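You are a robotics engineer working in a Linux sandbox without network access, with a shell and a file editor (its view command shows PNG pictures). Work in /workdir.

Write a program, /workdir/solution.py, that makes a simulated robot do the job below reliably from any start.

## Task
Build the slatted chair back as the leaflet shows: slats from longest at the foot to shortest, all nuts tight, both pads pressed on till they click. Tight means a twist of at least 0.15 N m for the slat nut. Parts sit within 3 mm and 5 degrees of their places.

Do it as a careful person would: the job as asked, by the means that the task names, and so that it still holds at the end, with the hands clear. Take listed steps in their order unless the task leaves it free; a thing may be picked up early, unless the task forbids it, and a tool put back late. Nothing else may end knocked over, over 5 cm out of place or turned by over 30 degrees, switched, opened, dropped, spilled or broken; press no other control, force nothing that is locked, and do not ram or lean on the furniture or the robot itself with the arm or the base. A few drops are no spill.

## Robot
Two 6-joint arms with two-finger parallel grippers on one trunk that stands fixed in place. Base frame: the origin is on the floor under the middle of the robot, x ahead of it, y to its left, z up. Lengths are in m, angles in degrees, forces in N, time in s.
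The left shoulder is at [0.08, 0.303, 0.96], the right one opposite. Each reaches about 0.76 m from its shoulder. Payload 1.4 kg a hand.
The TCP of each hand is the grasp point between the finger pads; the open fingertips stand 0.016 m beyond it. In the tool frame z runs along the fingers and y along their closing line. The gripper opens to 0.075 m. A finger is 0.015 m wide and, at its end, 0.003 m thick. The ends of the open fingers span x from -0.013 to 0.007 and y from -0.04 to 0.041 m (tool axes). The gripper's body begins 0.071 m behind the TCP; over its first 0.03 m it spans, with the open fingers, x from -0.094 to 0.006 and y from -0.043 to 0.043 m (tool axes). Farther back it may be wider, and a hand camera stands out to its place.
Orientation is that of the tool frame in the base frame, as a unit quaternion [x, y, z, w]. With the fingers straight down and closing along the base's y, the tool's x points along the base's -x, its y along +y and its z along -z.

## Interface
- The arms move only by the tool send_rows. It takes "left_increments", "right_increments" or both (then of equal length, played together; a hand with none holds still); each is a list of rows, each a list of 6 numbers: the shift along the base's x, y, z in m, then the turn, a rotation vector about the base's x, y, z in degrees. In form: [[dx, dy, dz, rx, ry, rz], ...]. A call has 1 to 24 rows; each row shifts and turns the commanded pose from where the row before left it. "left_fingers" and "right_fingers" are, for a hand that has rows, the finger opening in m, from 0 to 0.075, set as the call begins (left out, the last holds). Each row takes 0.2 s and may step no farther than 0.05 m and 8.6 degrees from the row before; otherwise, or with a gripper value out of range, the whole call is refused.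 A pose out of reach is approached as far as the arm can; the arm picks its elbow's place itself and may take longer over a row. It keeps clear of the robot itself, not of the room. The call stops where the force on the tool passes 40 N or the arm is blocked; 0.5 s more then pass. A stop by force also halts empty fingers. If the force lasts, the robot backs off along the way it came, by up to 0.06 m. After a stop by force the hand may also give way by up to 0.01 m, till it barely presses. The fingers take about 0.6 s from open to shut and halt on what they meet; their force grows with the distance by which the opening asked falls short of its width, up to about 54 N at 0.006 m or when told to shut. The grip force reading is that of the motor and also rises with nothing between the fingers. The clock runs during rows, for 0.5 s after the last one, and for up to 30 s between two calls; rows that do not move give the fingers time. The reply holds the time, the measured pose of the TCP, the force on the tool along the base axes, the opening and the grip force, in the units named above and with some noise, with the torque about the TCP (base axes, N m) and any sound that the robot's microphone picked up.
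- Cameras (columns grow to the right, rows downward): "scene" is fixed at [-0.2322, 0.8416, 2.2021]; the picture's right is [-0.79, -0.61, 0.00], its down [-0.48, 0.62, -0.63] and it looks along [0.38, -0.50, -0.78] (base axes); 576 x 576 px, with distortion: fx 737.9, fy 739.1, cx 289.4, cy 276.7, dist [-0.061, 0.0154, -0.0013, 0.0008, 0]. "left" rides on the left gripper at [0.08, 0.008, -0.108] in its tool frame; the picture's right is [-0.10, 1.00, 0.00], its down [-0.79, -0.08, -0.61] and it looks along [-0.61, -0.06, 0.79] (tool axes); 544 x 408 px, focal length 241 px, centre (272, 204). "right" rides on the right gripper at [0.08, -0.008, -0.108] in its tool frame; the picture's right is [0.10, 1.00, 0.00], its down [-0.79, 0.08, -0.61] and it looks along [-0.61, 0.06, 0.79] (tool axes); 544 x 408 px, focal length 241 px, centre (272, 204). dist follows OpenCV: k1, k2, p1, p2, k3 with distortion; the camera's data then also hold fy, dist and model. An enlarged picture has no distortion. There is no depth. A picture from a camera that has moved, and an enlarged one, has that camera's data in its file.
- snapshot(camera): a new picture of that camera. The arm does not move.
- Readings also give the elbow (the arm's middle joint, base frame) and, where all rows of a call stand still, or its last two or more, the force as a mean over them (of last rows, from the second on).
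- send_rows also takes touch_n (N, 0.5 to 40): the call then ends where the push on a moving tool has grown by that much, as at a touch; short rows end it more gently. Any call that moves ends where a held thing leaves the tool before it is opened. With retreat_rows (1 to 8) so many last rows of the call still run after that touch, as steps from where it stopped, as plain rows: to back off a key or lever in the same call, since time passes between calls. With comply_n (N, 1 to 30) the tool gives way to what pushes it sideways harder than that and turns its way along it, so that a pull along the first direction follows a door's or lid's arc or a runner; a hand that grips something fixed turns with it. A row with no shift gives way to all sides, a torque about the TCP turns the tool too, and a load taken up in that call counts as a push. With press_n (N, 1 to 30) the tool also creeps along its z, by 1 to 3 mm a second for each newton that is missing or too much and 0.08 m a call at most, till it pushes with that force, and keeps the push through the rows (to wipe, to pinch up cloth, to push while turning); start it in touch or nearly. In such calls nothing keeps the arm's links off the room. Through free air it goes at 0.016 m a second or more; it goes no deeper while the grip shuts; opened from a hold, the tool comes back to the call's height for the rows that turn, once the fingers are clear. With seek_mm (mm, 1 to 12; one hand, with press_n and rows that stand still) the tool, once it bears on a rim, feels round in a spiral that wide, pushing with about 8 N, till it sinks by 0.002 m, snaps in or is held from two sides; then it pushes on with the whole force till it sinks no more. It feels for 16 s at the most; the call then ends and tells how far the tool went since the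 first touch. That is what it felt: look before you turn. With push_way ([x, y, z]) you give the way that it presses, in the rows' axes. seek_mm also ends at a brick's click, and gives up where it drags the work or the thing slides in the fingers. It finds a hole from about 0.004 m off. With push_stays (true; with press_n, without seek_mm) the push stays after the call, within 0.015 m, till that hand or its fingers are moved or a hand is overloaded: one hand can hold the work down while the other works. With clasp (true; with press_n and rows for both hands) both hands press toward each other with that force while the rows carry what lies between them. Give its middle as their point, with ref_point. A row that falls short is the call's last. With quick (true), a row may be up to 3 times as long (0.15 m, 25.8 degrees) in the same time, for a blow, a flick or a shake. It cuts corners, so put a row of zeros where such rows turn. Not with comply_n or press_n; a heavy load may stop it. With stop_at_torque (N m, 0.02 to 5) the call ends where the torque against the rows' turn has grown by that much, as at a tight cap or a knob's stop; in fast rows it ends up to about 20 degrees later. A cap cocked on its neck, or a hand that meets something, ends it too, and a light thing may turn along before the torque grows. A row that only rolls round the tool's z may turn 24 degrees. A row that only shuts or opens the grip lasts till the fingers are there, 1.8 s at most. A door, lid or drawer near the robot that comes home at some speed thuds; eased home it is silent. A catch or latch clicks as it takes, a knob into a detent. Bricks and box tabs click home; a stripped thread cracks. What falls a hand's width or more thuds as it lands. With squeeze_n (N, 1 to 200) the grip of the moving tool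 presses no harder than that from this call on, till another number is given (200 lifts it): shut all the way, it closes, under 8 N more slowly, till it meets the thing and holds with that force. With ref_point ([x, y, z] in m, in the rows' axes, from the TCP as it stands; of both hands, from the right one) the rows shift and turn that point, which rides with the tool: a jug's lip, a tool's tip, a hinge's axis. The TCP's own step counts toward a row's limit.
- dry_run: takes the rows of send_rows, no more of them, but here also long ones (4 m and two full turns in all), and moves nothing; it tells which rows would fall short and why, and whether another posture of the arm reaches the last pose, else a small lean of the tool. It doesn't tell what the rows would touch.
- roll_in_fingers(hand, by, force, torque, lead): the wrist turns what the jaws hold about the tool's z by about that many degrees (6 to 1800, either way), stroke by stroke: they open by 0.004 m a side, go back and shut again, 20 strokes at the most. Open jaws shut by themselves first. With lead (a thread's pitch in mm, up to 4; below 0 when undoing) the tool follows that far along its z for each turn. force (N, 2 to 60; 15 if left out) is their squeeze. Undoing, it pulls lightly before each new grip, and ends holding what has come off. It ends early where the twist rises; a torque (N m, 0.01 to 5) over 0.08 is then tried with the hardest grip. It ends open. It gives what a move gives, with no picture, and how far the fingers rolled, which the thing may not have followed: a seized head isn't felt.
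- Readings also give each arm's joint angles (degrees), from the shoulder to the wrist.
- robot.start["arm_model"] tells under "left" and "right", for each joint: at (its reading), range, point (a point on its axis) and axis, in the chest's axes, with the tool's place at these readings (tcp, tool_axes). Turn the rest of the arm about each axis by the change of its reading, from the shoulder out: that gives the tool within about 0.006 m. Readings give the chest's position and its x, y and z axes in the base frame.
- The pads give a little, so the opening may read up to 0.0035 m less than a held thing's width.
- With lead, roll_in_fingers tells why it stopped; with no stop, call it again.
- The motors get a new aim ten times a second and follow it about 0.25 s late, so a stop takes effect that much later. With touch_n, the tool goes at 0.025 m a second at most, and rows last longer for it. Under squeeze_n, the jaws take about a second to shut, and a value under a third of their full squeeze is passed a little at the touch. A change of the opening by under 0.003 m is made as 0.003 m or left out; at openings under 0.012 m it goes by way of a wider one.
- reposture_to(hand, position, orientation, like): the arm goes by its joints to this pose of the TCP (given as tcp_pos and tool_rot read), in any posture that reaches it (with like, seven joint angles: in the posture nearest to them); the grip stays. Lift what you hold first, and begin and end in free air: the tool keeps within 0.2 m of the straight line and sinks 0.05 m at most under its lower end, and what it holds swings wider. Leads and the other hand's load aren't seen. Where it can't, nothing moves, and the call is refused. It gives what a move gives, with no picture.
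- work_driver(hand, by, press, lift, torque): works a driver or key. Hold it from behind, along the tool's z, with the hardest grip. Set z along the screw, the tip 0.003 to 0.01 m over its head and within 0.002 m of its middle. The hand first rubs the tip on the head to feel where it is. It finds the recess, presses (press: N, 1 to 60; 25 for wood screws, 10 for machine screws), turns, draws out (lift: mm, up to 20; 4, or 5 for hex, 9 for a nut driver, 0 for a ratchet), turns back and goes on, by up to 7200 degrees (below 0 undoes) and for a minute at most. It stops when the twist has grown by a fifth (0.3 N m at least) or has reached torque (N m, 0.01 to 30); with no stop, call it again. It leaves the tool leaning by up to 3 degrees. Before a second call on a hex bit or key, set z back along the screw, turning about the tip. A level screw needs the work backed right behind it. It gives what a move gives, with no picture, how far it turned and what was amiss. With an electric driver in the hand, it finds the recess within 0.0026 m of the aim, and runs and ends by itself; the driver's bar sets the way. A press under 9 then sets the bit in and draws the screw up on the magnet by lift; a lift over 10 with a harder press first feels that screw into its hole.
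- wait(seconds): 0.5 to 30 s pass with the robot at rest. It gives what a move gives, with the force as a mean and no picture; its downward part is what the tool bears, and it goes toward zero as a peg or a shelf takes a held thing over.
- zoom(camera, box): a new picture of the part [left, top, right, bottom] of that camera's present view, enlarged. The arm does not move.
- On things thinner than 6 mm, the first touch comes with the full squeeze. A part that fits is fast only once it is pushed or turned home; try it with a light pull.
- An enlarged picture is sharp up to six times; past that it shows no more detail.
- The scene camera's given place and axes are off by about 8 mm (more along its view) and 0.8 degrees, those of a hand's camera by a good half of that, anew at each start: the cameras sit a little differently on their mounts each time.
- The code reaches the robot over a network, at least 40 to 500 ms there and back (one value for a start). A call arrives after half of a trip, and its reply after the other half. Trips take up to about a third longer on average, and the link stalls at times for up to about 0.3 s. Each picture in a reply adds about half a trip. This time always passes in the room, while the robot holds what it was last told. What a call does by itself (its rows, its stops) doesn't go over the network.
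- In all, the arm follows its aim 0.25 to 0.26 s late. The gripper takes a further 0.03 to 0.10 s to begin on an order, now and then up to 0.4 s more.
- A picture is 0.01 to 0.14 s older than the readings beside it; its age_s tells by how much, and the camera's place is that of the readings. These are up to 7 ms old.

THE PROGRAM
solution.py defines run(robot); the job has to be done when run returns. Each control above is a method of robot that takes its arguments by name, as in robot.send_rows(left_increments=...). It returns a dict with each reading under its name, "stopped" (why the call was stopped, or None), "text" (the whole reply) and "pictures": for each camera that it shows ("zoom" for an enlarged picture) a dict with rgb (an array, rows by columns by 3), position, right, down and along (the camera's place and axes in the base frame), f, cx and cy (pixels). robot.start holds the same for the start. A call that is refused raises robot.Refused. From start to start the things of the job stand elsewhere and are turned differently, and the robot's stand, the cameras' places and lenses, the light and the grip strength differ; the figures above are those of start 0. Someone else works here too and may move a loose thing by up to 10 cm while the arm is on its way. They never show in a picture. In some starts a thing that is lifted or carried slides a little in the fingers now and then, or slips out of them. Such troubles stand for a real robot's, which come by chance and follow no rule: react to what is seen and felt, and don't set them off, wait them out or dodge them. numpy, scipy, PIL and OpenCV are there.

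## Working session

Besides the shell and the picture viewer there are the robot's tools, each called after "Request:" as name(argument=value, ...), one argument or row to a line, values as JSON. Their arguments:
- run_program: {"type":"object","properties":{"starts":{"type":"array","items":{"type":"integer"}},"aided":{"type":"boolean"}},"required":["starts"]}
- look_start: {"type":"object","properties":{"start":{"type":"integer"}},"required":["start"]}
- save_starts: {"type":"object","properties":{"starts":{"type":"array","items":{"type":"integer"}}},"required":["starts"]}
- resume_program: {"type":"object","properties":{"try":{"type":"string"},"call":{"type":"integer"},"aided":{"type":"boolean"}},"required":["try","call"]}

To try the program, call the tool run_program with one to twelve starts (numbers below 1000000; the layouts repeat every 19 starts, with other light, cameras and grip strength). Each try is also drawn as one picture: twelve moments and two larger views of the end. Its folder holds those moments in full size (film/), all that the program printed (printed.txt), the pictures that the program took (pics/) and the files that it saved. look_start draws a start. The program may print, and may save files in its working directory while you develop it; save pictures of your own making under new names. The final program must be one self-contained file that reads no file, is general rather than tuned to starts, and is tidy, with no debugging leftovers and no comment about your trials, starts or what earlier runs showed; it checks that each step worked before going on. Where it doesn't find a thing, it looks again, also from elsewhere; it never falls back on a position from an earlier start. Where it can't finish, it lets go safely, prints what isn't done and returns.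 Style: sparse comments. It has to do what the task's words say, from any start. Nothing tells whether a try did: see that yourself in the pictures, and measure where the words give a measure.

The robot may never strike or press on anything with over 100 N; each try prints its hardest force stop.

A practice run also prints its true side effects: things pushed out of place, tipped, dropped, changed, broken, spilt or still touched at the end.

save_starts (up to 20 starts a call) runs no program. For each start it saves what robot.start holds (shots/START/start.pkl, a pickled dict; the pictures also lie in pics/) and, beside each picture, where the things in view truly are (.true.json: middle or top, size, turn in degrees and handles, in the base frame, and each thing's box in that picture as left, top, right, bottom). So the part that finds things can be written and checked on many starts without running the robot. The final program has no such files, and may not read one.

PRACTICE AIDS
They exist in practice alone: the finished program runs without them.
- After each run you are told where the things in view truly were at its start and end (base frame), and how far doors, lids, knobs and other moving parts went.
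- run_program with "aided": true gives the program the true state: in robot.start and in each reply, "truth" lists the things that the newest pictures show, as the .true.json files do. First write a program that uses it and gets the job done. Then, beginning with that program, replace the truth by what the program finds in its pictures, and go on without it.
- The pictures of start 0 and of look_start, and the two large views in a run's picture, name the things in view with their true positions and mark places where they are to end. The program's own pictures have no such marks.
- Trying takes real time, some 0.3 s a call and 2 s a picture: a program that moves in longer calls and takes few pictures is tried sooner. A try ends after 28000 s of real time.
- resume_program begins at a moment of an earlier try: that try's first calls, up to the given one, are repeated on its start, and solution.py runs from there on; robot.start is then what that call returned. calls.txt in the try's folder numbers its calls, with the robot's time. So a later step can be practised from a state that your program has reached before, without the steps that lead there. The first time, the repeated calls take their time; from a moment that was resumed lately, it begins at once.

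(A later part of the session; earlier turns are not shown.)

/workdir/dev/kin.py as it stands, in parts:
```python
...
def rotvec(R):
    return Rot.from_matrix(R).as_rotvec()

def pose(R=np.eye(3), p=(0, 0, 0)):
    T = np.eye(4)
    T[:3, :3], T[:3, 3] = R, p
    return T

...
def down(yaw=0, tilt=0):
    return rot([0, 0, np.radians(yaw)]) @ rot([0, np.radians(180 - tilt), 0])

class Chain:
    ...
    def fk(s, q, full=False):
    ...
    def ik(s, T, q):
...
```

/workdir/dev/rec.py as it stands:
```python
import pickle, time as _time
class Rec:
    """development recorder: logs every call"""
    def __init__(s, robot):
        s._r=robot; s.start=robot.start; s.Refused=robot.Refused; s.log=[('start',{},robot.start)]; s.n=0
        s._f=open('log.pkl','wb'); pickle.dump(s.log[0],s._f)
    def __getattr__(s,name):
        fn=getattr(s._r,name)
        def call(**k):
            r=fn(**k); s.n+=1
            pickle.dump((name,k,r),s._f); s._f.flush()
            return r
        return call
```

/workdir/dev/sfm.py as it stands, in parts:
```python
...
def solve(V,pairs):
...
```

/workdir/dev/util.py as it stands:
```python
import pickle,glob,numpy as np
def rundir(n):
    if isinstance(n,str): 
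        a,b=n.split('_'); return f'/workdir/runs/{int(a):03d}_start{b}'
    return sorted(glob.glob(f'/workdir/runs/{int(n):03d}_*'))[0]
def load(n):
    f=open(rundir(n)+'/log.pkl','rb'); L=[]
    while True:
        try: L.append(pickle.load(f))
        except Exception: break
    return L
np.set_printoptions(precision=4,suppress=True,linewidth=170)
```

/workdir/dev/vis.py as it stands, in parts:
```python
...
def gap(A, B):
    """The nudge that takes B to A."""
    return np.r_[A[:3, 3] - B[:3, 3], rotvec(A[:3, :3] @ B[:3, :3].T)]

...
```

View /workdir/tmp/a.png

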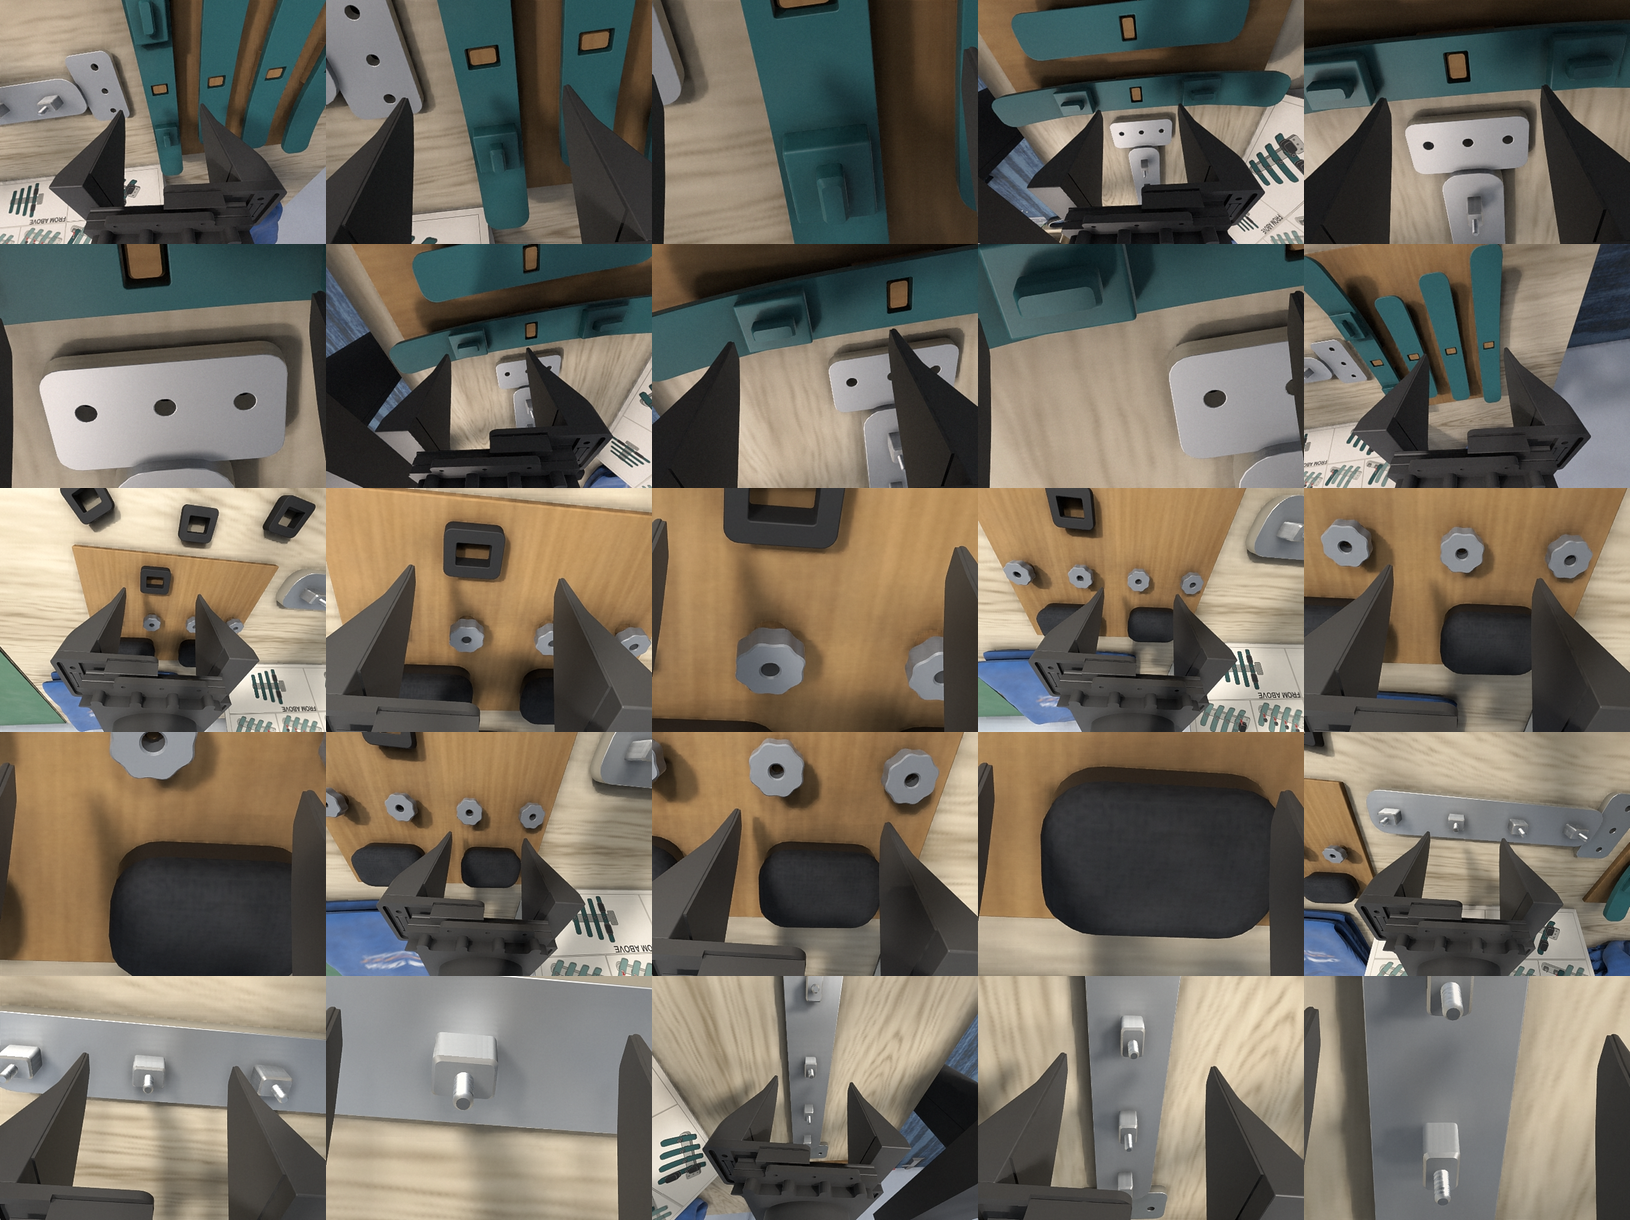

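```bash
cd /workdir; cat > dev/e4.py <<'EOF'
def run(robot):
    robot=Rec(robot); last=[robot.start]
    rng=np.random.default_rng(2)
    def read(h): return pose(Rot.from_quat(last[0][h+'_tool_rot']).as_matrix(),last[0][h+'_tcp_pos'])
    cmd={h:read(h) for h in('left','right')}
    out=[]
    def path(h,Ts,still=4,tag=None,**k):
        rows=[]
        for T,n in Ts:
            d=T[:3,3]-cmd[h][:3,3]; w=np.degrees(rotvec(T[:3,:3]@cmd[h][:3,:3].T))
            n=n or int(max(np.linalg.norm(d)/0.04,np.linalg.norm(w)/8))+1
            rows+=[(np.r_[d,w]/n).tolist()]*n; cmd[h]=T
        rows+=[[0]*6]*still
        last[0]=robot.send_rows(**{h+'_increments':rows[:24]},**k)
        out.append((tag,h,cmd[h],read(h),{a:b for a,b in last[0].items() if a!='pictures'}))
        pickle.dump(out,open('out.pkl','wb'))
    h='right'; ch=Chain(robot.start,h)
    path('left',[(pose(down(),[.3,.4,.96]),0)])
    for name,T0 in (('A',pose(down(0),[.39,-.2,.84])),('B',pose(down(20),[.40,.02,.84]))):
        path(h,[(pose(T0[:3,:3],T0[:3,3]+[0,0,.06]),0)],**{h+'_fingers':.03})
        q0,_=ch.ik(T0,ch.at); J=ch.fk(q0,True)[1]; up=np.linalg.solve(J,[0,0,1,0,0,0]); print(name,np.degrees(q0).round(),np.degrees(up*.01).round(2))
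        for n in (1,3,8):
            for i in range(8):
                T=pose(T0[:3,:3],T0[:3,3]+rng.uniform(-.002,.002,3)); q,_=ch.ik(T,q0)
                dq=np.sign(up)*np.radians([1.5,3.5,2.5,2.2,2.2,2.2]); dq[[0,4,5]]=np.radians([1.5,-2.2,2.2])
                path(h,[(ch.fk(q+dq),2),(ch.fk(q+dq),2),(T,n)],tag=(name,'app',n))
        for i in range(8):
            T=pose(T0[:3,:3],T0[:3,3]+rng.uniform(-.002,.002,3)); q,_=ch.ik(T,q0)
            dq=np.radians([.3,1.2,.6,.55,.6,.55])*[1,1,1,-1,-1,1]
            path(h,[(ch.fk(q+dq*a*(-1)**k),1) for k,a in enumerate(np.linspace(4,1,20))]+[(T,1)],3,tag=(name,'dith',1))
        for i in range(8):
            T=pose(T0[:3,:3],T0[:3,3]+rng.uniform(-.002,.002,3)); q,_=ch.ik(T,q0)
            dq=np.radians([.3,1.2,.6,.55,.6,.55])*[1,1,1,-1,-1,1]
            path(h,[(ch.fk(q+dq*a*(-1)**k),1) for k,a in enumerate(np.linspace(2.5,.9,10)) for _ in(0,1)]+[(T,1)],3,tag=(name,'dith',2))
        for i in range(3):
            path(h,[(pose(T0[:3,:3],T0[:3,3]+[0,.008,.04]),3),(pose(T0[:3,:3],T0[:3,3]+[0,0,.03]),3)],tag=(name,'top',i))
            for k in range(1,11):
                path(h,[(pose(T0[:3,:3],T0[:3,3]+[0,0,.03-k*.002*(i+1)]),1)],2,tag=(name,'steps',i))
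    # stiffness and touch on the bare table
    T0=pose(down(0),[.30,-.1,.80])
    path(h,[(pose(down(0),[.30,-.1,.86]),0),(T0,0)],**{h+'_fingers':.0},tag=('C','top',0))
    for z in np.arange(.78,.715,-.005): 
        path(h,[(pose(down(0),[.30,-.1,z]),2)],3,tag=('C','press',z))
        if last[0]['stopped']: print(last[0]['text'][:300]); break
    for k in range(3):
        path(h,[(pose(down(0),cmd[h][:3,3]+[0,0,.05]),2)],4,tag=('C','up',k))
        path(h,[(pose(down(0),cmd[h][:3,3]+[0,0,-.08]),8)],0,tag=('C','touch',k),touch_n=(3,6,10)[k]); print(last[0]['text'][:300])
        path(h,[],4,tag=('C','still',k))
    path(h,[(pose(down(0),cmd[h][:3,3]+[0,0,.05]),2)],4,tag=('C','up',k))
    last[0]=robot.reposture_to(hand=h,position=[.3,-.1,.8],orientation=[0,1,0,0]); cmd[h]=T0; print(last[0]['text'][:300])
    path(h,[],4,tag=('C','repost',k))
    path(h,[(pose(down(0),[.3,-.1,.765]),2)],4,tag=('C','near',k))
    for p in (5,15,30):
        path(h,[],12,tag=('C','press_n',p),press_n=p); print(last[0]['text'][:300])
        path(h,[],4,tag=('C','still',p))
    path(h,[(pose(down(0),cmd[h][:3,3]+[0,0,.08]),2)],4,tag=('C','up',k))
EOF
cat dev/rec.py dev/kin.py dev/e4.py > solution.py
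```

```text
(no output)
```

Request:
run_program(
  starts=[12],
  aided=true,
)

```text
start 12: the program crashed; ended at 80 s after 27 calls; force stops 0; side effects: none; picture: runs/006_start12/film.png
truly, at the start (base frame, m): backrest spine middle [0.395, -0.072, 0.764], turned -90.0 degrees; rubber buffer middle [0.312, -0.371, 0.746], turned 12.0 degrees; extra long slat middle [0.395, 0.163, 0.778], turned -90.0 degrees; rubber buffer middle [0.346, -0.312, 0.746], turned 100.0 degrees; long slat middle [0.395, 0.373, 0.774], turned -90.0 degrees; rubber buffer middle [0.352, -0.433, 0.752], turned 17.0 degrees; medium slat middle [0.395, 0.303, 0.772], turned -90.0 degrees; rubber buffer middle [0.395, -0.503, 0.755], turned -90.0 degrees; short slat middle [0.395, 0.233, 0.769], turned -90.0 degrees; slat nut middle [0.458, -0.311, 0.762], turned -90.0 degrees; slat nut middle [0.458, -0.375, 0.762], turned -90.0 degrees; slat nut middle [0.458, -0.439, 0.762], turned -90.0 degrees; slat nut middle [0.458, -0.503, 0.762], turned -90.0 degrees; lumbar pad middle [0.532, -0.347, 0.763], turned 0.0 degrees; lumbar pad middle [0.532, -0.467, 0.763], turned 0.0 degrees; slat board middle [0.395, 0.268, 0.753], turned -90.0 degrees
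truly, at the end (base frame, m): backrest spine middle [0.395, -0.072, 0.764], turned -90.0 degrees; rubber buffer middle [0.312, -0.371, 0.746], turned 12.0 degrees; extra long slat middle [0.395, 0.163, 0.778], turned -90.0 degrees; rubber buffer middle [0.346, -0.312, 0.746], turned 100.0 degrees; long slat middle [0.395, 0.373, 0.774], turned -90.0 degrees; rubber buffer middle [0.352, -0.433, 0.752], turned 17.0 degrees; medium slat middle [0.395, 0.303, 0.772], turned -90.0 degrees; rubber buffer middle [0.395, -0.503, 0.755], turned -90.0 degrees; short slat middle [0.395, 0.233, 0.769], turned -90.0 degrees; slat nut middle [0.458, -0.311, 0.762], turned -90.0 degrees; slat nut middle [0.458, -0.375, 0.762], turned -90.0 degrees; slat nut middle [0.458, -0.439, 0.762], turned -90.0 degrees; slat nut middle [0.458, -0.503, 0.762], turned -90.0 degrees; lumbar pad middle [0.532, -0.347, 0.763], turned 0.0 degrees; lumbar pad middle [0.532, -0.467, 0.763], turned 0.0 degrees; buffer board middle [0.47, -0.407, 0.751], turned -90.0 degrees
A [15. 31. 97. 52. 90. 15.] [ 0.   -0.91 -1.04  1.95 -0.    0.  ]
Traceback (most recent call last):
  File "solution.py", line 92, in run
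    path(h,[(ch.fk(q+dq*a*(-1)**k),1) for k,a in enumerate(np.linspace(4,1,20))]+[(T,1)],3,tag=(name,'dith',1))
    ~~~~^^^^^^^^^^^^^^^^^^^^^^^^^^^^^^^^^^^^^^^^^^^^^^^^^^^^^^^^^^^^^^^^^^^^^^^^^^^^^^^^^^^^^^^^^^^^^^^^^^^^^^^
  File "solution.py", line 76, in path
    last[0]=robot.send_rows(**{h+'_increments':rows[:24]},**k)
            ~~~~~~~~~~~~~~~^^^^^^^^^^^^^^^^^^^^^^^^^^^^^^^^^^^
  File "solution.py", line 10, in call
    r=fn(**k); s.n+=1
Refused: row 2 steps farther than a row can; nothing moved
```

```bash
cd /workdir; sed -i 's/np.linspace(4,1,20)/np.linspace(2.2,.9,20)/; s/np.linspace(2.5,.9,10)/np.linspace(2.0,.9,10)/; s/\*\[1,1,1,-1,-1,1\]/*[1,1,1,1,-1,1]/' dev/e4.py; cat dev/rec.py dev/kin.py dev/e4.py > solution.py
cat > tmp/r4.py <<'EOF'
import sys; sys.path.insert(0,'dev')
from lib0 import *
out=pickle.load(open(rundir(int(sys.argv[1]))+'/out.pkl','rb')); L=load(int(sys.argv[1])); ch=Chain(L[0][2],'right')
import itertools
for tag,g in itertools.groupby(out,lambda o:o[0]):
    g=list(g)
    if tag is None: continue
    E=np.array([gap(o[3],o[2]) for o in g]); E[:,:3]*=1e3; E[:,3:]=np.degrees(E[:,3:])
    Q=np.degrees([ch.ik(o[3],ch.at)[0]-ch.ik(o[2],ch.at)[0] for o in g])
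    if tag[0]=='C' or tag[1]=='steps':
        for e,q,o in zip(E,Q,g): print(tag,(o[3][:3,3]*1e3).round(1),e.round(1),q.round(2),o[4]['right_ft_force'],o[4].get('right_mean force'),o[4]['time'])
    else: print(tag,'mean',E.mean(0).round(1),'sd',E.std(0).round(2),'q',Q.mean(0).round(2),Q.std(0).round(2))
EOF
python3 tmp/r4.py 6
```

```text
('A', 'app', 1) mean [ 0.3  3.7  6.1  0.7 -0.8 -0.2] sd [1.09 1.27 1.17 0.12 0.14 0.08] q [ 0.31 -1.16  0.16  0.03 -0.46  0.47] [0.18 0.29 0.35 0.26 0.11 0.16]
('A', 'app', 3) mean [ 1.4  3.5  7.5  0.8 -0.9 -0.2] sd [0.95 0.95 1.44 0.05 0.1  0.09] q [ 0.18 -1.22 -0.09  0.17 -0.55  0.43] [0.17 0.17 0.26 0.34 0.04 0.18]
('A', 'app', 8) mean [ 2.2  2.2  8.1  0.8 -0.9  0.1] sd [0.99 0.78 0.66 0.06 0.16 0.2 ] q [ 0.01 -1.13 -0.39  0.45 -0.55 -0.13] [0.12 0.22 0.31 0.21 0.07 0.26]
```

Request:
run_program(
  starts=[12],
  aided=true,
)

```text
start 12: the program crashed; ended at 80 s after 27 calls; force stops 0; side effects: none; picture: runs/007_start12/film.png
truly, at the start (base frame, m): backrest spine middle [0.395, -0.072, 0.764], turned -90.0 degrees; rubber buffer middle [0.312, -0.371, 0.746], turned 12.0 degrees; extra long slat middle [0.395, 0.163, 0.778], turned -90.0 degrees; rubber buffer middle [0.346, -0.312, 0.746], turned 100.0 degrees; long slat middle [0.395, 0.373, 0.774], turned -90.0 degrees; rubber buffer middle [0.352, -0.433, 0.752], turned 17.0 degrees; medium slat middle [0.395, 0.303, 0.772], turned -90.0 degrees; rubber buffer middle [0.395, -0.503, 0.755], turned -90.0 degrees; short slat middle [0.395, 0.233, 0.769], turned -90.0 degrees; slat nut middle [0.458, -0.311, 0.762], turned -90.0 degrees; slat nut middle [0.458, -0.375, 0.762], turned -90.0 degrees; slat nut middle [0.458, -0.439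, 0.762], turned -90.0 degrees; slat nut middle [0.458, -0.503, 0.762], turned -90.0 degrees; lumbar pad middle [0.532, -0.347, 0.763], turned 0.0 degrees; lumbar pad middle [0.532, -0.467, 0.763], turned 0.0 degrees; slat board middle [0.395, 0.268, 0.753], turned -90.0 degrees
truly, at the end (base frame, m): backrest spine middle [0.395, -0.072, 0.764], turned -90.0 degrees; rubber buffer middle [0.312, -0.371, 0.746], turned 12.0 degrees; extra long slat middle [0.395, 0.163, 0.778], turned -90.0 degrees; rubber buffer middle [0.346, -0.312, 0.746], turned 100.0 degrees; long slat middle [0.395, 0.373, 0.774], turned -90.0 degrees; rubber buffer middle [0.352, -0.433, 0.752], turned 17.0 degrees; medium slat middle [0.395, 0.303, 0.772], turned -90.0 degrees; rubber buffer middle [0.395, -0.503, 0.755], turned -90.0 degrees; short slat middle [0.395, 0.233, 0.769], turned -90.0 degrees; slat nut middle [0.458, -0.311, 0.762], turned -90.0 degrees; slat nut middle [0.458, -0.375, 0.762], turned -90.0 degrees; slat nut middle [0.458, -0.439, 0.762], turned -90.0 degrees; slat nut middle [0.458, -0.503, 0.762], turned -90.0 degrees; lumbar pad middle [0.532, -0.347, 0.763], turned 0.0 degrees; lumbar pad middle [0.532, -0.467, 0.763], turned 0.0 degrees; buffer board middle [0.47, -0.407, 0.751], turned -90.0 degrees
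A [15. 31. 97. 52. 90. 15.] [ 0.   -0.91 -1.04  1.95 -0.    0.  ]
Traceback (most recent call last):
  File "solution.py", line 92, in run
    path(h,[(ch.fk(q+dq*a*(-1)**k),1) for k,a in enumerate(np.linspace(2.2,.9,20))]+[(T,1)],3,tag=(name,'dith',1))
    ~~~~^^^^^^^^^^^^^^^^^^^^^^^^^^^^^^^^^^^^^^^^^^^^^^^^^^^^^^^^^^^^^^^^^^^^^^^^^^^^^^^^^^^^^^^^^^^^^^^^^^^^^^^^^^
  File "solution.py", line 76, in path
    last[0]=robot.send_rows(**{h+'_increments':rows[:24]},**k)
            ~~~~~~~~~~~~~~~^^^^^^^^^^^^^^^^^^^^^^^^^^^^^^^^^^^
  File "solution.py", line 10, in call
    r=fn(**k); s.n+=1
Refused: row 2 steps farther than a row can; nothing moved
```

```bash
cd /workdir; sed -i 's/\*\[1,1,1,1,-1,1\]/*[1,1,1,-1,-1,1]/; s/np.linspace(2.2,.9,20)/np.linspace(2.8,.9,20)/; s/for n in (1,3,8):/for n in (2,):/' dev/e4.py; cat dev/rec.py dev/kin.py dev/e4.py > solution.py
cat > dev/fake.py <<'EOF'
import pickle,numpy as np,runpy,os
class R:
    class Refused(Exception): pass
    start=pickle.load(open('/workdir/shots/12/start.pkl','rb'))
    def __getattr__(s,n):
        def f(**k):
            for h in('left','right'):
                r=np.array(k.get(h+'_increments',[[0]*6]),float); assert 1<=len(r)<=24
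                assert np.linalg.norm(r[:,:3],axis=1).max()<=.05 and np.linalg.norm(r[:,3:],axis=1).max()<=8.6,r
            return {**s.start,'pictures':{}}
        return f
os.chdir('/workdir/tmp'); runpy.run_path('/workdir/solution.py')['run'](R())
EOF
python3 dev/fake.py | grep -v '^left\|^right\|^time' | head
```

```text
A [15. 31. 97. 52. 90. 15.] [ 0.   -0.91 -1.04  1.95 -0.    0.  ]Traceback (most recent call last):
  File "/workdir/dev/fake.py", line 12, in <module>
    os.chdir('/workdir/tmp'); runpy.run_path('/workdir/solution.py')['run'](R())
                              ~~~~~~~~~~~~~~~~~~~~~~~~~~~~~~~~~~~~~~~~~~~~~^^^^^
  File "/workdir/solution.py", line 92, in run
    path(h,[(ch.fk(q+dq*a*(-1)**k),1) for k,a in enumerate(np.linspace(2.8,.9,20))]+[(T,1)],3,tag=(name,'dith',1))
    ~~~~^^^^^^^^^^^^^^^^^^^^^^^^^^^^^^^^^^^^^^^^^^^^^^^^^^^^^^^^^^^^^^^^^^^^^^^^^^^^^^^^^^^^^^^^^^^^^^^^^^^^^^^^^^
  File "/workdir/solution.py", line 76, in path
    last[0]=robot.send_rows(**{h+'_increments':rows[:24]},**k)
            ~~~~~~~~~~~~~~~^^^^^^^^^^^^^^^^^^^^^^^^^^^^^^^^^^^
  File "/workdir/solution.py", line 10, in call
    r=fn(**k); s.n+=1
  File "/workdir/dev/fake.py", line 9, in f
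    assert np.linalg.norm(r[:,:3],axis=1).max()<=.05 and np.linalg.norm(r[:,3:],axis=1).max()<=8.6,r
           ^^^^^^^^^^^^^^^^^^^^^^^^^^^^^^^^^^^^^^^^^^^^^^^^^^^^^^^^^^^^^^^^^^^^^^^^^^^^^^^^^^^^^^^
AssertionError: [[-1.49038399e-02  7.56493991e-03 -2.59432605e-02  6.21000849e-01
   3.83183453e+00 -7.51058765e-01]
 [ 2.57717272e-02 -1.54623709e-02  4.96153353e-02 -1.37312495e+00
  -7.49782112e+00  1.38329725e+00]
 [-2.46957914e-02  1.49629507e-02 -4.78893885e-02  1.33378170e+00
   7.22346464e+00 -1.32573291e+00]
 [ 2.39033971e-02 -1.43405201e-02  4.60136531e-02 -1.27300639e+00
  -6.95301276e+00  1.28208698e+00]
 [-2.28374655e-02  1.38361692e-02 -4.42813108e-02  1.23288313e+00
   6.67874816e+00 -1.22511706e+00]
 [ 2.20337144e-02 -1.32180616e-02  4.24104531e-02 -1.17294553e+00
  -6.40809390e+00  1.18101407e+00]
 [-2.09778444e-02  1.27088002e-02 -4.06717710e-02  1.13204003e+00
   6.13392557e+00 -1.12463308e+00]
 [ 2.01627849e-02 -1.20950429e-02  3.88058541e-02 -1.07293786e+00
  -5.86307323e+00  1.08006777e+00]
 [-1.91170335e-02  1.15808917e-02 -3.70608883e-02  1.03124787e+00
   5.58900556e+00 -1.02427021e+00]
 [ 1.82907144e-02 -1.09715117e-02  3.51999751e-02 -9.72978845e-01
  -5.31795943e+00  9.79237315e-01]
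 [-1.72551384e-02  1.04524914e-02 -3.34487819e-02  9.30502141e-01
   5.04399682e+00 -9.24017692e-01]
 [ 1.64176089e-02 -9.84751556e-03  3.15929350e-02 -8.73063975e-01
  -4.77276121e+00  8.78511930e-01]
 [-1.53922647e-02  9.32364730e-03 -2.98355711e-02  8.29798305e-01
   4.49890802e+00 -8.23864770e-01]
 [ 1.45435744e-02 -8.72310206e-03  2.79848527e-02 -7.73188723e-01
  -4.22748722e+00  7.77880846e-01]
 [-1.35285181e-02  8.19440729e-03 -2.62213751e-02  7.29131840e-01
   3.95374784e+00 -7.23800681e-01]
 [ 1.26687169e-02 -7.59831886e-03  2.43758474e-02 -6.73348562e-01
  -3.68214615e+00  6.77333291e-01]
 [-1.16640042e-02  7.06481930e-03 -2.26063134e-02  6.28498218e-01
   3.40852493e+00 -6.23814662e-01]
 [ 1.07931425e-02 -6.47321362e-03  2.07660379e-02 -5.73538968e-01
  -3.13674666e+00  5.76858491e-01]
 [-9.79882875e-03  5.93493131e-03 -1.89905051e-02  5.27892911e-01
   2.86324796e+00 -5.23895948e-01]
 [ 8.91695731e-03 -5.34783402e-03  1.71555434e-02 -4.73755413e-01
  -2.59129742e+00  4.76445670e-01]
 [-4.10328654e-03  2.58547297e-03 -8.18993741e-03  2.33457153e-01
   1.22581993e+00 -2.19694725e-01]
 [ 0.00000000e+00  0.00000000e+00  0.00000000e+00  0.00000000e+00
   0.00000000e+00  0.00000000e+00]
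 [ 0.00000000e+00  0.00000000e+00  0.00000000e+00  0.00000000e+00
   0.00000000e+00  0.00000000e+00]
 [ 0.00000000e+00  0.00000000e+00  0.00000000e+00  0.00000000e+00
   0.00000000e+00  0.00000000e+00]]
```

```bash
cd /workdir; sed -i 's/np.linspace(2.8,.9,20)/np.linspace(2.3,.9,20)/' dev/e4.py; cat dev/rec.py dev/kin.py dev/e4.py > solution.py;python3 dev/fake.py 2>&1| grep -v '^left\|^right\|^time' | head
```

```text
A [15. 31. 97. 52. 90. 15.] [ 0.   -0.91 -1.04  1.95 -0.    0.  ]
B [41. 63. 40. 76. 90. 21.] [-0.    0.02 -2.3   2.29 -0.    0.  ]
Traceback (most recent call last):
  File "/workdir/dev/fake.py", line 12, in <module>
    os.chdir('/workdir/tmp'); runpy.run_path('/workdir/solution.py')['run'](R())
                              ~~~~~~~~~~~~~~~~~~~~~~~~~~~~~~~~~~~~~~~~~~~~~^^^^^
  File "/workdir/solution.py", line 92, in run
    path(h,[(ch.fk(q+dq*a*(-1)**k),1) for k,a in enumerate(np.linspace(2.3,.9,20))]+[(T,1)],3,tag=(name,'dith',1))
    ~~~~^^^^^^^^^^^^^^^^^^^^^^^^^^^^^^^^^^^^^^^^^^^^^^^^^^^^^^^^^^^^^^^^^^^^^^^^^^^^^^^^^^^^^^^^^^^^^^^^^^^^^^^^^^
  File "/workdir/solution.py", line 76, in path
```

Request:
run_program(
  starts=[12],
)

```text
start 12: the program crashed; ended at 182 s after 69 calls; force stops 0; side effects: none; picture: runs/008_start12/film.png
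truly, at the start (base frame, m): backrest spine middle [0.395, -0.072, 0.764], turned -90.0 degrees; rubber buffer middle [0.312, -0.371, 0.746], turned 12.0 degrees; extra long slat middle [0.395, 0.163, 0.778], turned -90.0 degrees; rubber buffer middle [0.346, -0.312, 0.746], turned 100.0 degrees; long slat middle [0.395, 0.373, 0.774], turned -90.0 degrees; rubber buffer middle [0.352, -0.433, 0.752], turned 17.0 degrees; medium slat middle [0.395, 0.303, 0.772], turned -90.0 degrees; rubber buffer middle [0.395, -0.503, 0.755], turned -90.0 degrees; short slat middle [0.395, 0.233, 0.769], turned -90.0 degrees; slat nut middle [0.458, -0.311, 0.762], turned -90.0 degrees; slat nut middle [0.458, -0.375, 0.762], turned -90.0 degrees; slat nut middle [0.458, -0.439, 0.762], turned -90.0 degrees; slat nut middle [0.458, -0.503, 0.762], turned -90.0 degrees; lumbar pad middle [0.532, -0.347, 0.763], turned 0.0 degrees; lumbar pad middle [0.532, -0.467, 0.763], turned 0.0 degrees; slat board middle [0.395, 0.268, 0.753], turned -90.0 degrees
truly, at the end (base frame, m): backrest spine middle [0.395, -0.072, 0.764], turned -90.0 degrees; rubber buffer middle [0.312, -0.371, 0.746], turned 12.0 degrees; extra long slat middle [0.395, 0.163, 0.778], turned -90.0 degrees; rubber buffer middle [0.346, -0.312, 0.746], turned 100.0 degrees; long slat middle [0.395, 0.373, 0.774], turned -90.0 degrees; medium slat middle [0.395, 0.303, 0.772], turned -90.0 degrees; rubber buffer middle [0.395, -0.503, 0.755], turned -90.0 degrees; short slat middle [0.395, 0.233, 0.769], turned -90.0 degrees; slat nut middle [0.458, -0.311, 0.762], turned -90.0 degrees; slat nut middle [0.458, -0.375, 0.762], turned -90.0 degrees; slat nut middle [0.458, -0.439, 0.762], turned -90.0 degrees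; lumbar pad middle [0.532, -0.347, 0.763], turned 0.0 degrees; lumbar pad middle [0.532, -0.467, 0.763], turned 0.0 degrees; slat board middle [0.395, 0.268, 0.753], turned -90.0 degrees; backrest leaflet middle [0.686, -0.071, 0.873], turned -90.0 degrees; buffer board middle [0.47, -0.407, 0.751], turned -90.0 degrees
A [15. 31. 97. 52. 90. 15.] [ 0.   -0.91 -1.04  1.95 -0.    0.  ]
B [41. 63. 40. 76. 90. 21.] [-0.    0.02 -2.3   2.29 -0.    0.  ]
Traceback (most recent call last):
  File "solution.py", line 92, in run
    path(h,[(ch.fk(q+dq*a*(-1)**k),1) for k,a in enumerate(np.linspace(2.3,.9,20))]+[(T,1)],3,tag=(name,'dith',1))
    ~~~~^^^^^^^^^^^^^^^^^^^^^^^^^^^^^^^^^^^^^^^^^^^^^^^^^^^^^^^^^^^^^^^^^^^^^^^^^^^^^^^^^^^^^^^^^^^^^^^^^^^^^^^^^^
  File "solution.py", line 76, in path
    last[0]=robot.send_rows(**{h+'_increments':rows[:24]},**k)
            ~~~~~~~~~~~~~~~^^^^^^^^^^^^^^^^^^^^^^^^^^^^^^^^^^^
  File "solution.py", line 10, in call
    r=fn(**k); s.n+=1
Refused: row 2 steps farther than a row can; nothing moved
```

```bash
cd /workdir; python3 tmp/r4.py 8
```

```text
('A', 'app', 2) mean [ 1.2  3.9  7.   0.8 -0.9 -0.2] sd [0.87 0.84 1.   0.08 0.07 0.08] q [ 0.25 -1.16 -0.06  0.13 -0.56  0.48] [0.09 0.27 0.29 0.17 0.08 0.1 ]
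('A', 'dith', 1) mean [-1.6 -0.6 -3.1 -0.2  0.3 -0.1] sd [0.72 1.09 0.89 0.11 0.12 0.11] q [-0.    0.27  0.42 -0.34  0.07  0.1 ] [0.14 0.15 0.23 0.14 0.09 0.16]
('A', 'dith', 2) mean [-1.  -0.3 -1.8 -0.1  0.  -0. ] sd [1.63 1.14 1.79 0.11 0.31 0.07] q [ 0.05  0.04  0.41 -0.37  0.13  0.06] [0.12 0.26 0.42 0.24 0.05 0.16]
('A', 'top', 0) mean [-1.6  1.4 -5.3 -0.3  1.1 -0. ] sd [0. 0. 0. 0. 0. 0.] q [ 0.28  1.25 -0.43  0.38  0.03  0.28] [0. 0. 0. 0. 0. 0.]
('A', 'steps', 0) [ 388.6 -198.6  863.1] [-1.4  1.4 -4.9 -0.5  1.  -0. ] [ 0.33  1.19 -0.46  0.39  0.17  0.33] [1.4, 1.9, 0.4] [2.39, 1.08, -0.13] 118.4
('A', 'steps', 0) [ 389.1 -198.6  862.7] [-0.9  1.4 -3.3 -0.3  0.9 -0. ] [ 0.27  1.04 -0.64  0.58  0.09  0.27] [2.6, 0.7, 0.5] [1.92, 0.71, -0.14] 119.7
('A', 'steps', 0) [ 389.8 -198.3  862.4] [-0.2  1.7 -1.6 -0.3  0.7 -0. ] [ 0.32  0.87 -0.83  0.72  0.15  0.32] [1.7, 0.8, -0.3] [1.53, 0.62, 0.07] 120.9
('A', 'steps', 0) [ 390.1 -198.3  860.8] [ 0.1  1.7 -1.2 -0.2  0.5 -0. ] [ 0.28  0.67 -0.66  0.49  0.1   0.28] [1.5, 0.3, 1.0] [1.64, 0.48, -0.14] 122.1
('A', 'steps', 0) [ 390.4 -198.2  859.3] [ 0.4  1.8 -0.7 -0.2  0.3 -0. ] [ 0.3   0.59 -0.68  0.49  0.13  0.3 ] [1.8, -0.1, -0.2] [1.05, 0.57, 0.62] 123.3
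('A', 'steps', 0) [ 391.3 -198.   858.7] [ 1.3  2.   0.7 -0.1  0.1 -0. ] [ 0.27  0.44 -0.83  0.54  0.08  0.27] [-0.1, 0.3, 0.7] [1.05, 0.7, 0.54] 124.5
('A', 'steps', 0) [ 390.9 -198.2  857.5] [ 0.9  1.8  1.5 -0.1  0.1 -0. ] [ 0.26  0.28 -0.79  0.64  0.08  0.26] [1.8, 1.0, -0.2] [1.1, 0.78, 0.2] 125.8
('A', 'steps', 0) [ 392.1 -197.8  856.9] [ 2.1  2.2  2.9 -0.1 -0.2 -0. ] [ 0.31  0.12 -0.94  0.63  0.17  0.31] [1.7, 0.9, -0.1] [0.97, 0.41, 0.47] 127.0
('A', 'steps', 0) [ 391.6 -197.9  855.1] [ 1.6  2.1  3.1  0.  -0.2  0. ] [ 0.26 -0.03 -0.75  0.56  0.06  0.26] [-0.3, 0.4, 1.2] [0.71, 0.59, 0.07] 128.2
('A', 'steps', 0) [ 391.  -198.1  853.3] [ 1.   1.9  3.3  0.  -0.3  0. ] [ 0.27 -0.28 -0.43  0.38  0.09  0.27] [0.7, 1.4, 0.1] [0.98, 0.4, 0.68] 129.4
('A', 'top', 1) mean [-3.1  0.7 -5.4 -0.5  1.4 -0.1] sd [0. 0. 0. 0. 0. 0.] q [ 0.24  1.14 -0.2   0.5   0.08  0.36] [0. 0. 0. 0. 0. 0.]
('A', 'steps', 1) [ 386.4 -199.6  862.1] [-3.6  0.4 -3.9 -0.5  1.3 -0.1] [ 0.23  0.82 -0.09  0.6   0.11  0.35] [2.5, 1.8, -0.6] [2.56, 0.78, -0.16] 133.2
('A', 'steps', 1) [ 387.4 -199.3  859.7] [-2.6  0.7 -2.3 -0.5  1.  -0.1] [ 0.26  0.72 -0.36  0.76  0.17  0.38] [2.9, 1.6, -0.7] [2.11, 0.85, -0.14] 134.4
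('A', 'steps', 1) [ 388.7 -199.2  857.2] [-1.3  0.8 -0.8 -0.2  0.5 -0.1] [ 0.2   0.3  -0.19  0.39  0.1   0.31] [1.4, 1.5, -0.6] [1.56, 0.84, -0.11] 135.7
('A', 'steps', 1) [ 389.7 -199.1  855.1] [-0.3  0.9  1.1 -0.1  0.1 -0.1] [ 0.16  0.02 -0.28  0.4   0.08  0.28] [1.5, 0.4, -0.8] [1.14, 0.66, 0.22] 136.9
('A', 'steps', 1) [ 390.8 -198.6  853.1] [ 0.8  1.4  3.1  0.  -0.3 -0.1] [ 0.2  -0.34 -0.3   0.3   0.09  0.31] [1.1, 0.7, 1.2] [0.7, 0.4, 0.57] 138.1
('A', 'steps', 1) [ 390.7 -198.3  850.7] [ 0.7  1.7  4.7  0.  -0.5 -0.1] [ 0.25 -0.58 -0.32  0.46  0.12  0.37] [0.9, -0.2, 0.5] [0.37, 0.31, 0.61] 139.3
('A', 'steps', 1) [ 393.1 -198.   849. ] [ 3.1  2.   7.   0.2 -1.  -0.1] [ 0.17 -0.86 -0.55  0.36  0.05  0.29] [-0.1, 0.2, 0.4] [-0.09, 0.09, 0.97] 140.5
('A', 'steps', 1) [ 393.4 -197.9  845.7] [ 3.4  2.1  7.7  0.2 -1.  -0.1] [ 0.18 -0.88 -0.7   0.52  0.05  0.29] [-0.6, -0.2, 0.5] [-0.21, 0.03, 1.2] 141.8
('A', 'steps', 1) [ 393.9 -197.9  842.4] [ 3.9  2.1  8.4  0.2 -1.  -0.1] [ 0.16 -0.87 -0.9   0.71  0.05  0.27] [0.0, 0.1, -0.1] [0.16, 0.12, 1.08] 143.0
('A', 'steps', 1) [ 393.7 -197.8  838.1] [ 3.7  2.2  8.1  0.2 -1.  -0.1] [ 0.18 -0.9  -0.78  0.62  0.05  0.29] [-0.1, 0.1, 1.7] [-0.3, 0.34, 0.94] 144.2
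('A', 'top', 2) mean [-0.9  1.8 -4.1 -0.3  0.9 -0.1] sd [0. 0. 0. 0. 0. 0.] q [ 0.32  1.11 -0.56  0.42  0.09  0.43] [0. 0. 0. 0. 0. 0.]
('A', 'steps', 2) [ 389.5 -198.4  863. ] [-0.5  1.6 -1.  -0.3  0.7 -0.2] [ 0.29  0.75 -0.79  0.79  0.15  0.52] [2.2, 0.7, 1.2] [1.48, 0.84, 0.29] 148.1
('A', 'steps', 2) [ 389.  -198.7  858.2] [-1.   1.3  0.2 -0.2  0.5 -0.2] [ 0.24  0.31 -0.44  0.64  0.1   0.47] [0.2, 0.6, 0.5] [1.52, 0.42, 0.22] 149.3
('A', 'steps', 2) [ 390.2 -198.2  853.9] [ 0.2  1.8  1.9 -0.1 -0.1 -0.2] [ 0.28 -0.11 -0.32  0.35  0.14  0.51] [1.1, 0.0, 0.2] [1.11, 0.31, 0.44] 150.5
('A', 'steps', 2) [ 391.7 -198.1  851.5] [ 1.7  1.9  5.5  0.  -0.5 -0.2] [ 0.23 -0.45 -0.73  0.74  0.12  0.46] [0.1, -0.1, 0.8] [0.25, 0.44, 0.91] 151.7
('A', 'steps', 2) [ 393.2 -197.7  848.3] [ 3.2  2.3  8.3  0.2 -1.1 -0.2] [ 0.21 -1.06 -0.59  0.48  0.08  0.44] [-0.1, 0.7, 0.3] [0.09, 0.2, 1.08] 152.9
('A', 'steps', 2) [ 393.4 -197.5  841.6] [ 3.4  2.5  7.6  0.2 -1.  -0.2] [ 0.22 -0.88 -0.68  0.51  0.05  0.45] [0.2, 0.4, 0.9] [0.01, 0.52, 0.93] 154.1
('A', 'steps', 2) [ 392.9 -197.6  835. ] [ 2.9  2.4  7.   0.2 -1.  -0.2] [ 0.23 -0.95 -0.42  0.32  0.05  0.46] [-0.5, 0.4, -0.4] [-0.09, 0.29, 0.79] 155.4
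('A', 'steps', 2) [ 393.8 -197.2  830.1] [ 3.8  2.8  8.1  0.2 -1.1 -0.2] [ 0.26 -1.   -0.65  0.48  0.08  0.49] [-1.2, -0.3, 1.3] [0.14, 0.13, 0.75] 156.6
('A', 'steps', 2) [ 393.4 -197.4  824.1] [ 3.4  2.6  8.1  0.2 -1.  -0.2] [ 0.24 -1.02 -0.61  0.57  0.05  0.47] [-0.5, 0.1, 1.2] [-0.08, 0.06, 1.04] 157.9
('A', 'steps', 2) [ 393.4 -197.7  818.4] [ 3.4  2.3  8.4  0.2 -1.  -0.2] [ 0.19 -1.09 -0.56  0.6   0.05  0.42] [0.2, 0.3, 1.3] [0.08, 0.48, 0.77] 159.1
('B', 'app', 2) mean [ -8.  -11.1 -16.4  -0.6   1.5  -1.2] sd [1.08 1.67 1.86 0.25 0.31 0.07] q [-0.63 -2.62  9.07 -4.9  -0.51  0.61] [0.13 0.39 0.5  0.24 0.07 0.07]
```

```bash
cd /workdir; cat > tmp/r.py <<'EOF'
import sys; sys.path.insert(0,'dev')
from lib0 import *
out=pickle.load(open(rundir(8)+'/out.pkl','rb')); L=load(8); ch=Chain(L[0][2],'right')
for o in out[-10:]:
    print(o[0],o[2][:3,3],o[3][:3,3],np.degrees(ch.ik(o[2],ch.at)[0]).round(1),o[4]['right_joint angles'],o[4]['right_ft_force'],o[4]['stopped'],o[4]['time'])
print(out[-9][4]['text']);print(out[-1][4]['text'])
EOF
python3 tmp/r.py
```

```text
('A', 'steps', 2) [ 0.39 -0.2   0.81] [ 0.3934 -0.1977  0.8184] [15.  34.5 99.6 45.9 90.  15. ] [15.2, 33.4, 0.0, 99.0, 46.5, 90.1, 15.4] [0.2, 0.3, 1.3] None 159.1
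None [0.4  0.02 0.9 ] [0.4078 0.0235 0.9024] [41.3 75.1  2.  88.  90.  21.3] [40.9, 59.7, 0.0, 32.1, 83.2, 89.7, 21.2] [-2.2, -1.5, -1.4] None 160.9
('B', 'app', 2) [0.401  0.0203 0.8405] [0.3924 0.0098 0.8258] [41.2 63.6 39.5 77.  90.  21.2] [40.7, 60.7, 0.0, 48.7, 72.2, 89.6, 21.9] [0.2, 0.7, -0.9] None 163.6
('B', 'app', 2) [0.4    0.0219 0.8389] [0.3923 0.013  0.8242] [41.5 63.7 39.6 76.8 90.  21.5] [41.1, 61.0, 0.0, 48.2, 71.9, 89.6, 22.2] [1.4, 1.7, 0.1] None 166.2
('B', 'app', 2) [0.4008 0.0202 0.8382] [0.393  0.009  0.8207] [41.3 63.4 40.2 76.3 90.  21.3] [40.6, 60.9, 0.0, 49.4, 71.2, 89.5, 21.8] [3.4, 2.1, -1.3] None 168.8
('B', 'app', 2) [0.3992 0.0217 0.8411] [0.3906 0.0085 0.826 ] [41.5 63.3 39.7 76.9 90.  21.5] [40.7, 59.9, 0.0, 50.1, 71.5, 89.4, 22.0] [2.7, 1.2, -0.1] None 171.4
('B', 'app', 2) [0.3981 0.0192 0.838 ] [0.388  0.0049 0.8183] [41.4 62.2 42.7 75.1 90.  21.4] [40.6, 59.9, 0.0, 52.0, 70.4, 89.5, 21.8] [1.0, 1.6, -0.8] None 174.1
('B', 'app', 2) [0.4013 0.0184 0.8382] [0.3939 0.0083 0.8237] [41.1 63.1 40.9 76.  90.  21.1] [40.5, 60.4, 0.0, 49.5, 71.3, 89.5, 21.7] [2.4, 2.0, -1.2] None 176.7
('B', 'app', 2) [0.4019 0.0198 0.8393] [0.3959 0.0099 0.8231] [41.1 63.7 39.4 76.9 90.  21.1] [40.4, 61.3, 0.0, 48.0, 71.9, 89.4, 21.7] [2.5, 2.3, -0.5] None 179.4
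('B', 'app', 2) [0.3982 0.0196 0.8395] [0.39   0.0085 0.821 ] [41.4 62.3 42.1 75.6 90.  21.4] [40.8, 60.3, 0.0, 50.5, 71.0, 89.5, 22.0] [2.4, 2.5, -0.1] None 182.0
time: 160.9
left_tcp_pos: [0.3005, 0.4001, 0.9568]
left_tool_rot: [-0.003, 1.0, 0.003, 0.002]
left_ft_force: [-0.4, -0.7, -1.1]
left_torque: [0.03, -0.06, 0.02]
left_gripper_width: 0.0749
left_gripper_force: 0.0
left_joint angles: [-19.3, 6.4, 0.0, 103.1, 70.2, 90.2, -19.0]
left_elbow: [0.106, 0.3162, 1.222]
right_tcp_pos: [0.4078, 0.0235, 0.9024]
right_tool_rot: [-0.172, 0.984, 0.025, 0.036]
right_ft_force: [-2.2, -1.5, -1.4]
right_torque: [0.05, -0.11, 0.03]
right_gripper_width: 0.0304
right_gripper_force: 0.1
right_joint angles: [40.9, 59.7, 0.0, 32.1, 83.2, 89.7, 21.2]
right_elbow: [0.2471, -0.138, 1.093]
right hand out of reach, approached as far as the arm can: row 6 (row 6: joint 4 at its end (1 is at the shoulder); short by 0.011 m and 1.0 degrees)
right joints allow a turn about the tool's z of: [90.0, -10.0]
chest position: [0.0001, -0.0, 0.9601]
chest axes: [[1.0, 0.0, 0.0001], [0.0, 1.0, 0.0], [-0.0001, 0.0, 1.0]]
time: 182.0
left_tcp_pos: [0.3005, 0.4, 0.9567]
left_tool_rot: [-0.002, 1.0, 0.003, 0.002]
left_ft_force: [0.4, -0.2, 0.0]
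left_mean force: [-0.19, -0.45, -0.11]
left_torque: [0.03, 0.02, 0.0]
left_gripper_width: 0.0749
left_gripper_force: 0.0
left_joint angles: [-19.3, 6.4, 0.0, 103.1, 70.2, 90.2, -19.1]
left_elbow: [0.1071, 0.3159, 1.222]
right_tcp_pos: [0.39, 0.0085, 0.821]
right_tool_rot: [-0.163, 0.986, -0.004, -0.016]
right_ft_force: [2.4, 2.5, -0.1]
right_mean force: [2.41, 2.28, -0.57]
right_torque: [-0.01, 0.03, -0.02]
right_gripper_width: 0.0304
right_gripper_force: 0.1
right_joint angles: [40.8, 60.3, 0.0, 50.5, 71.0, 89.5, 22.0]
right_elbow: [0.2488, -0.1371, 1.091]
right joints allow a turn about the tool's z of: [90.0, -140.0]
chest position: [0.0002, -0.0, 0.9601]
chest axes: [[1.0, 0.0, 0.0], [0.0, 1.0, 0.0], [0.0, 0.0, 1.0]]
```

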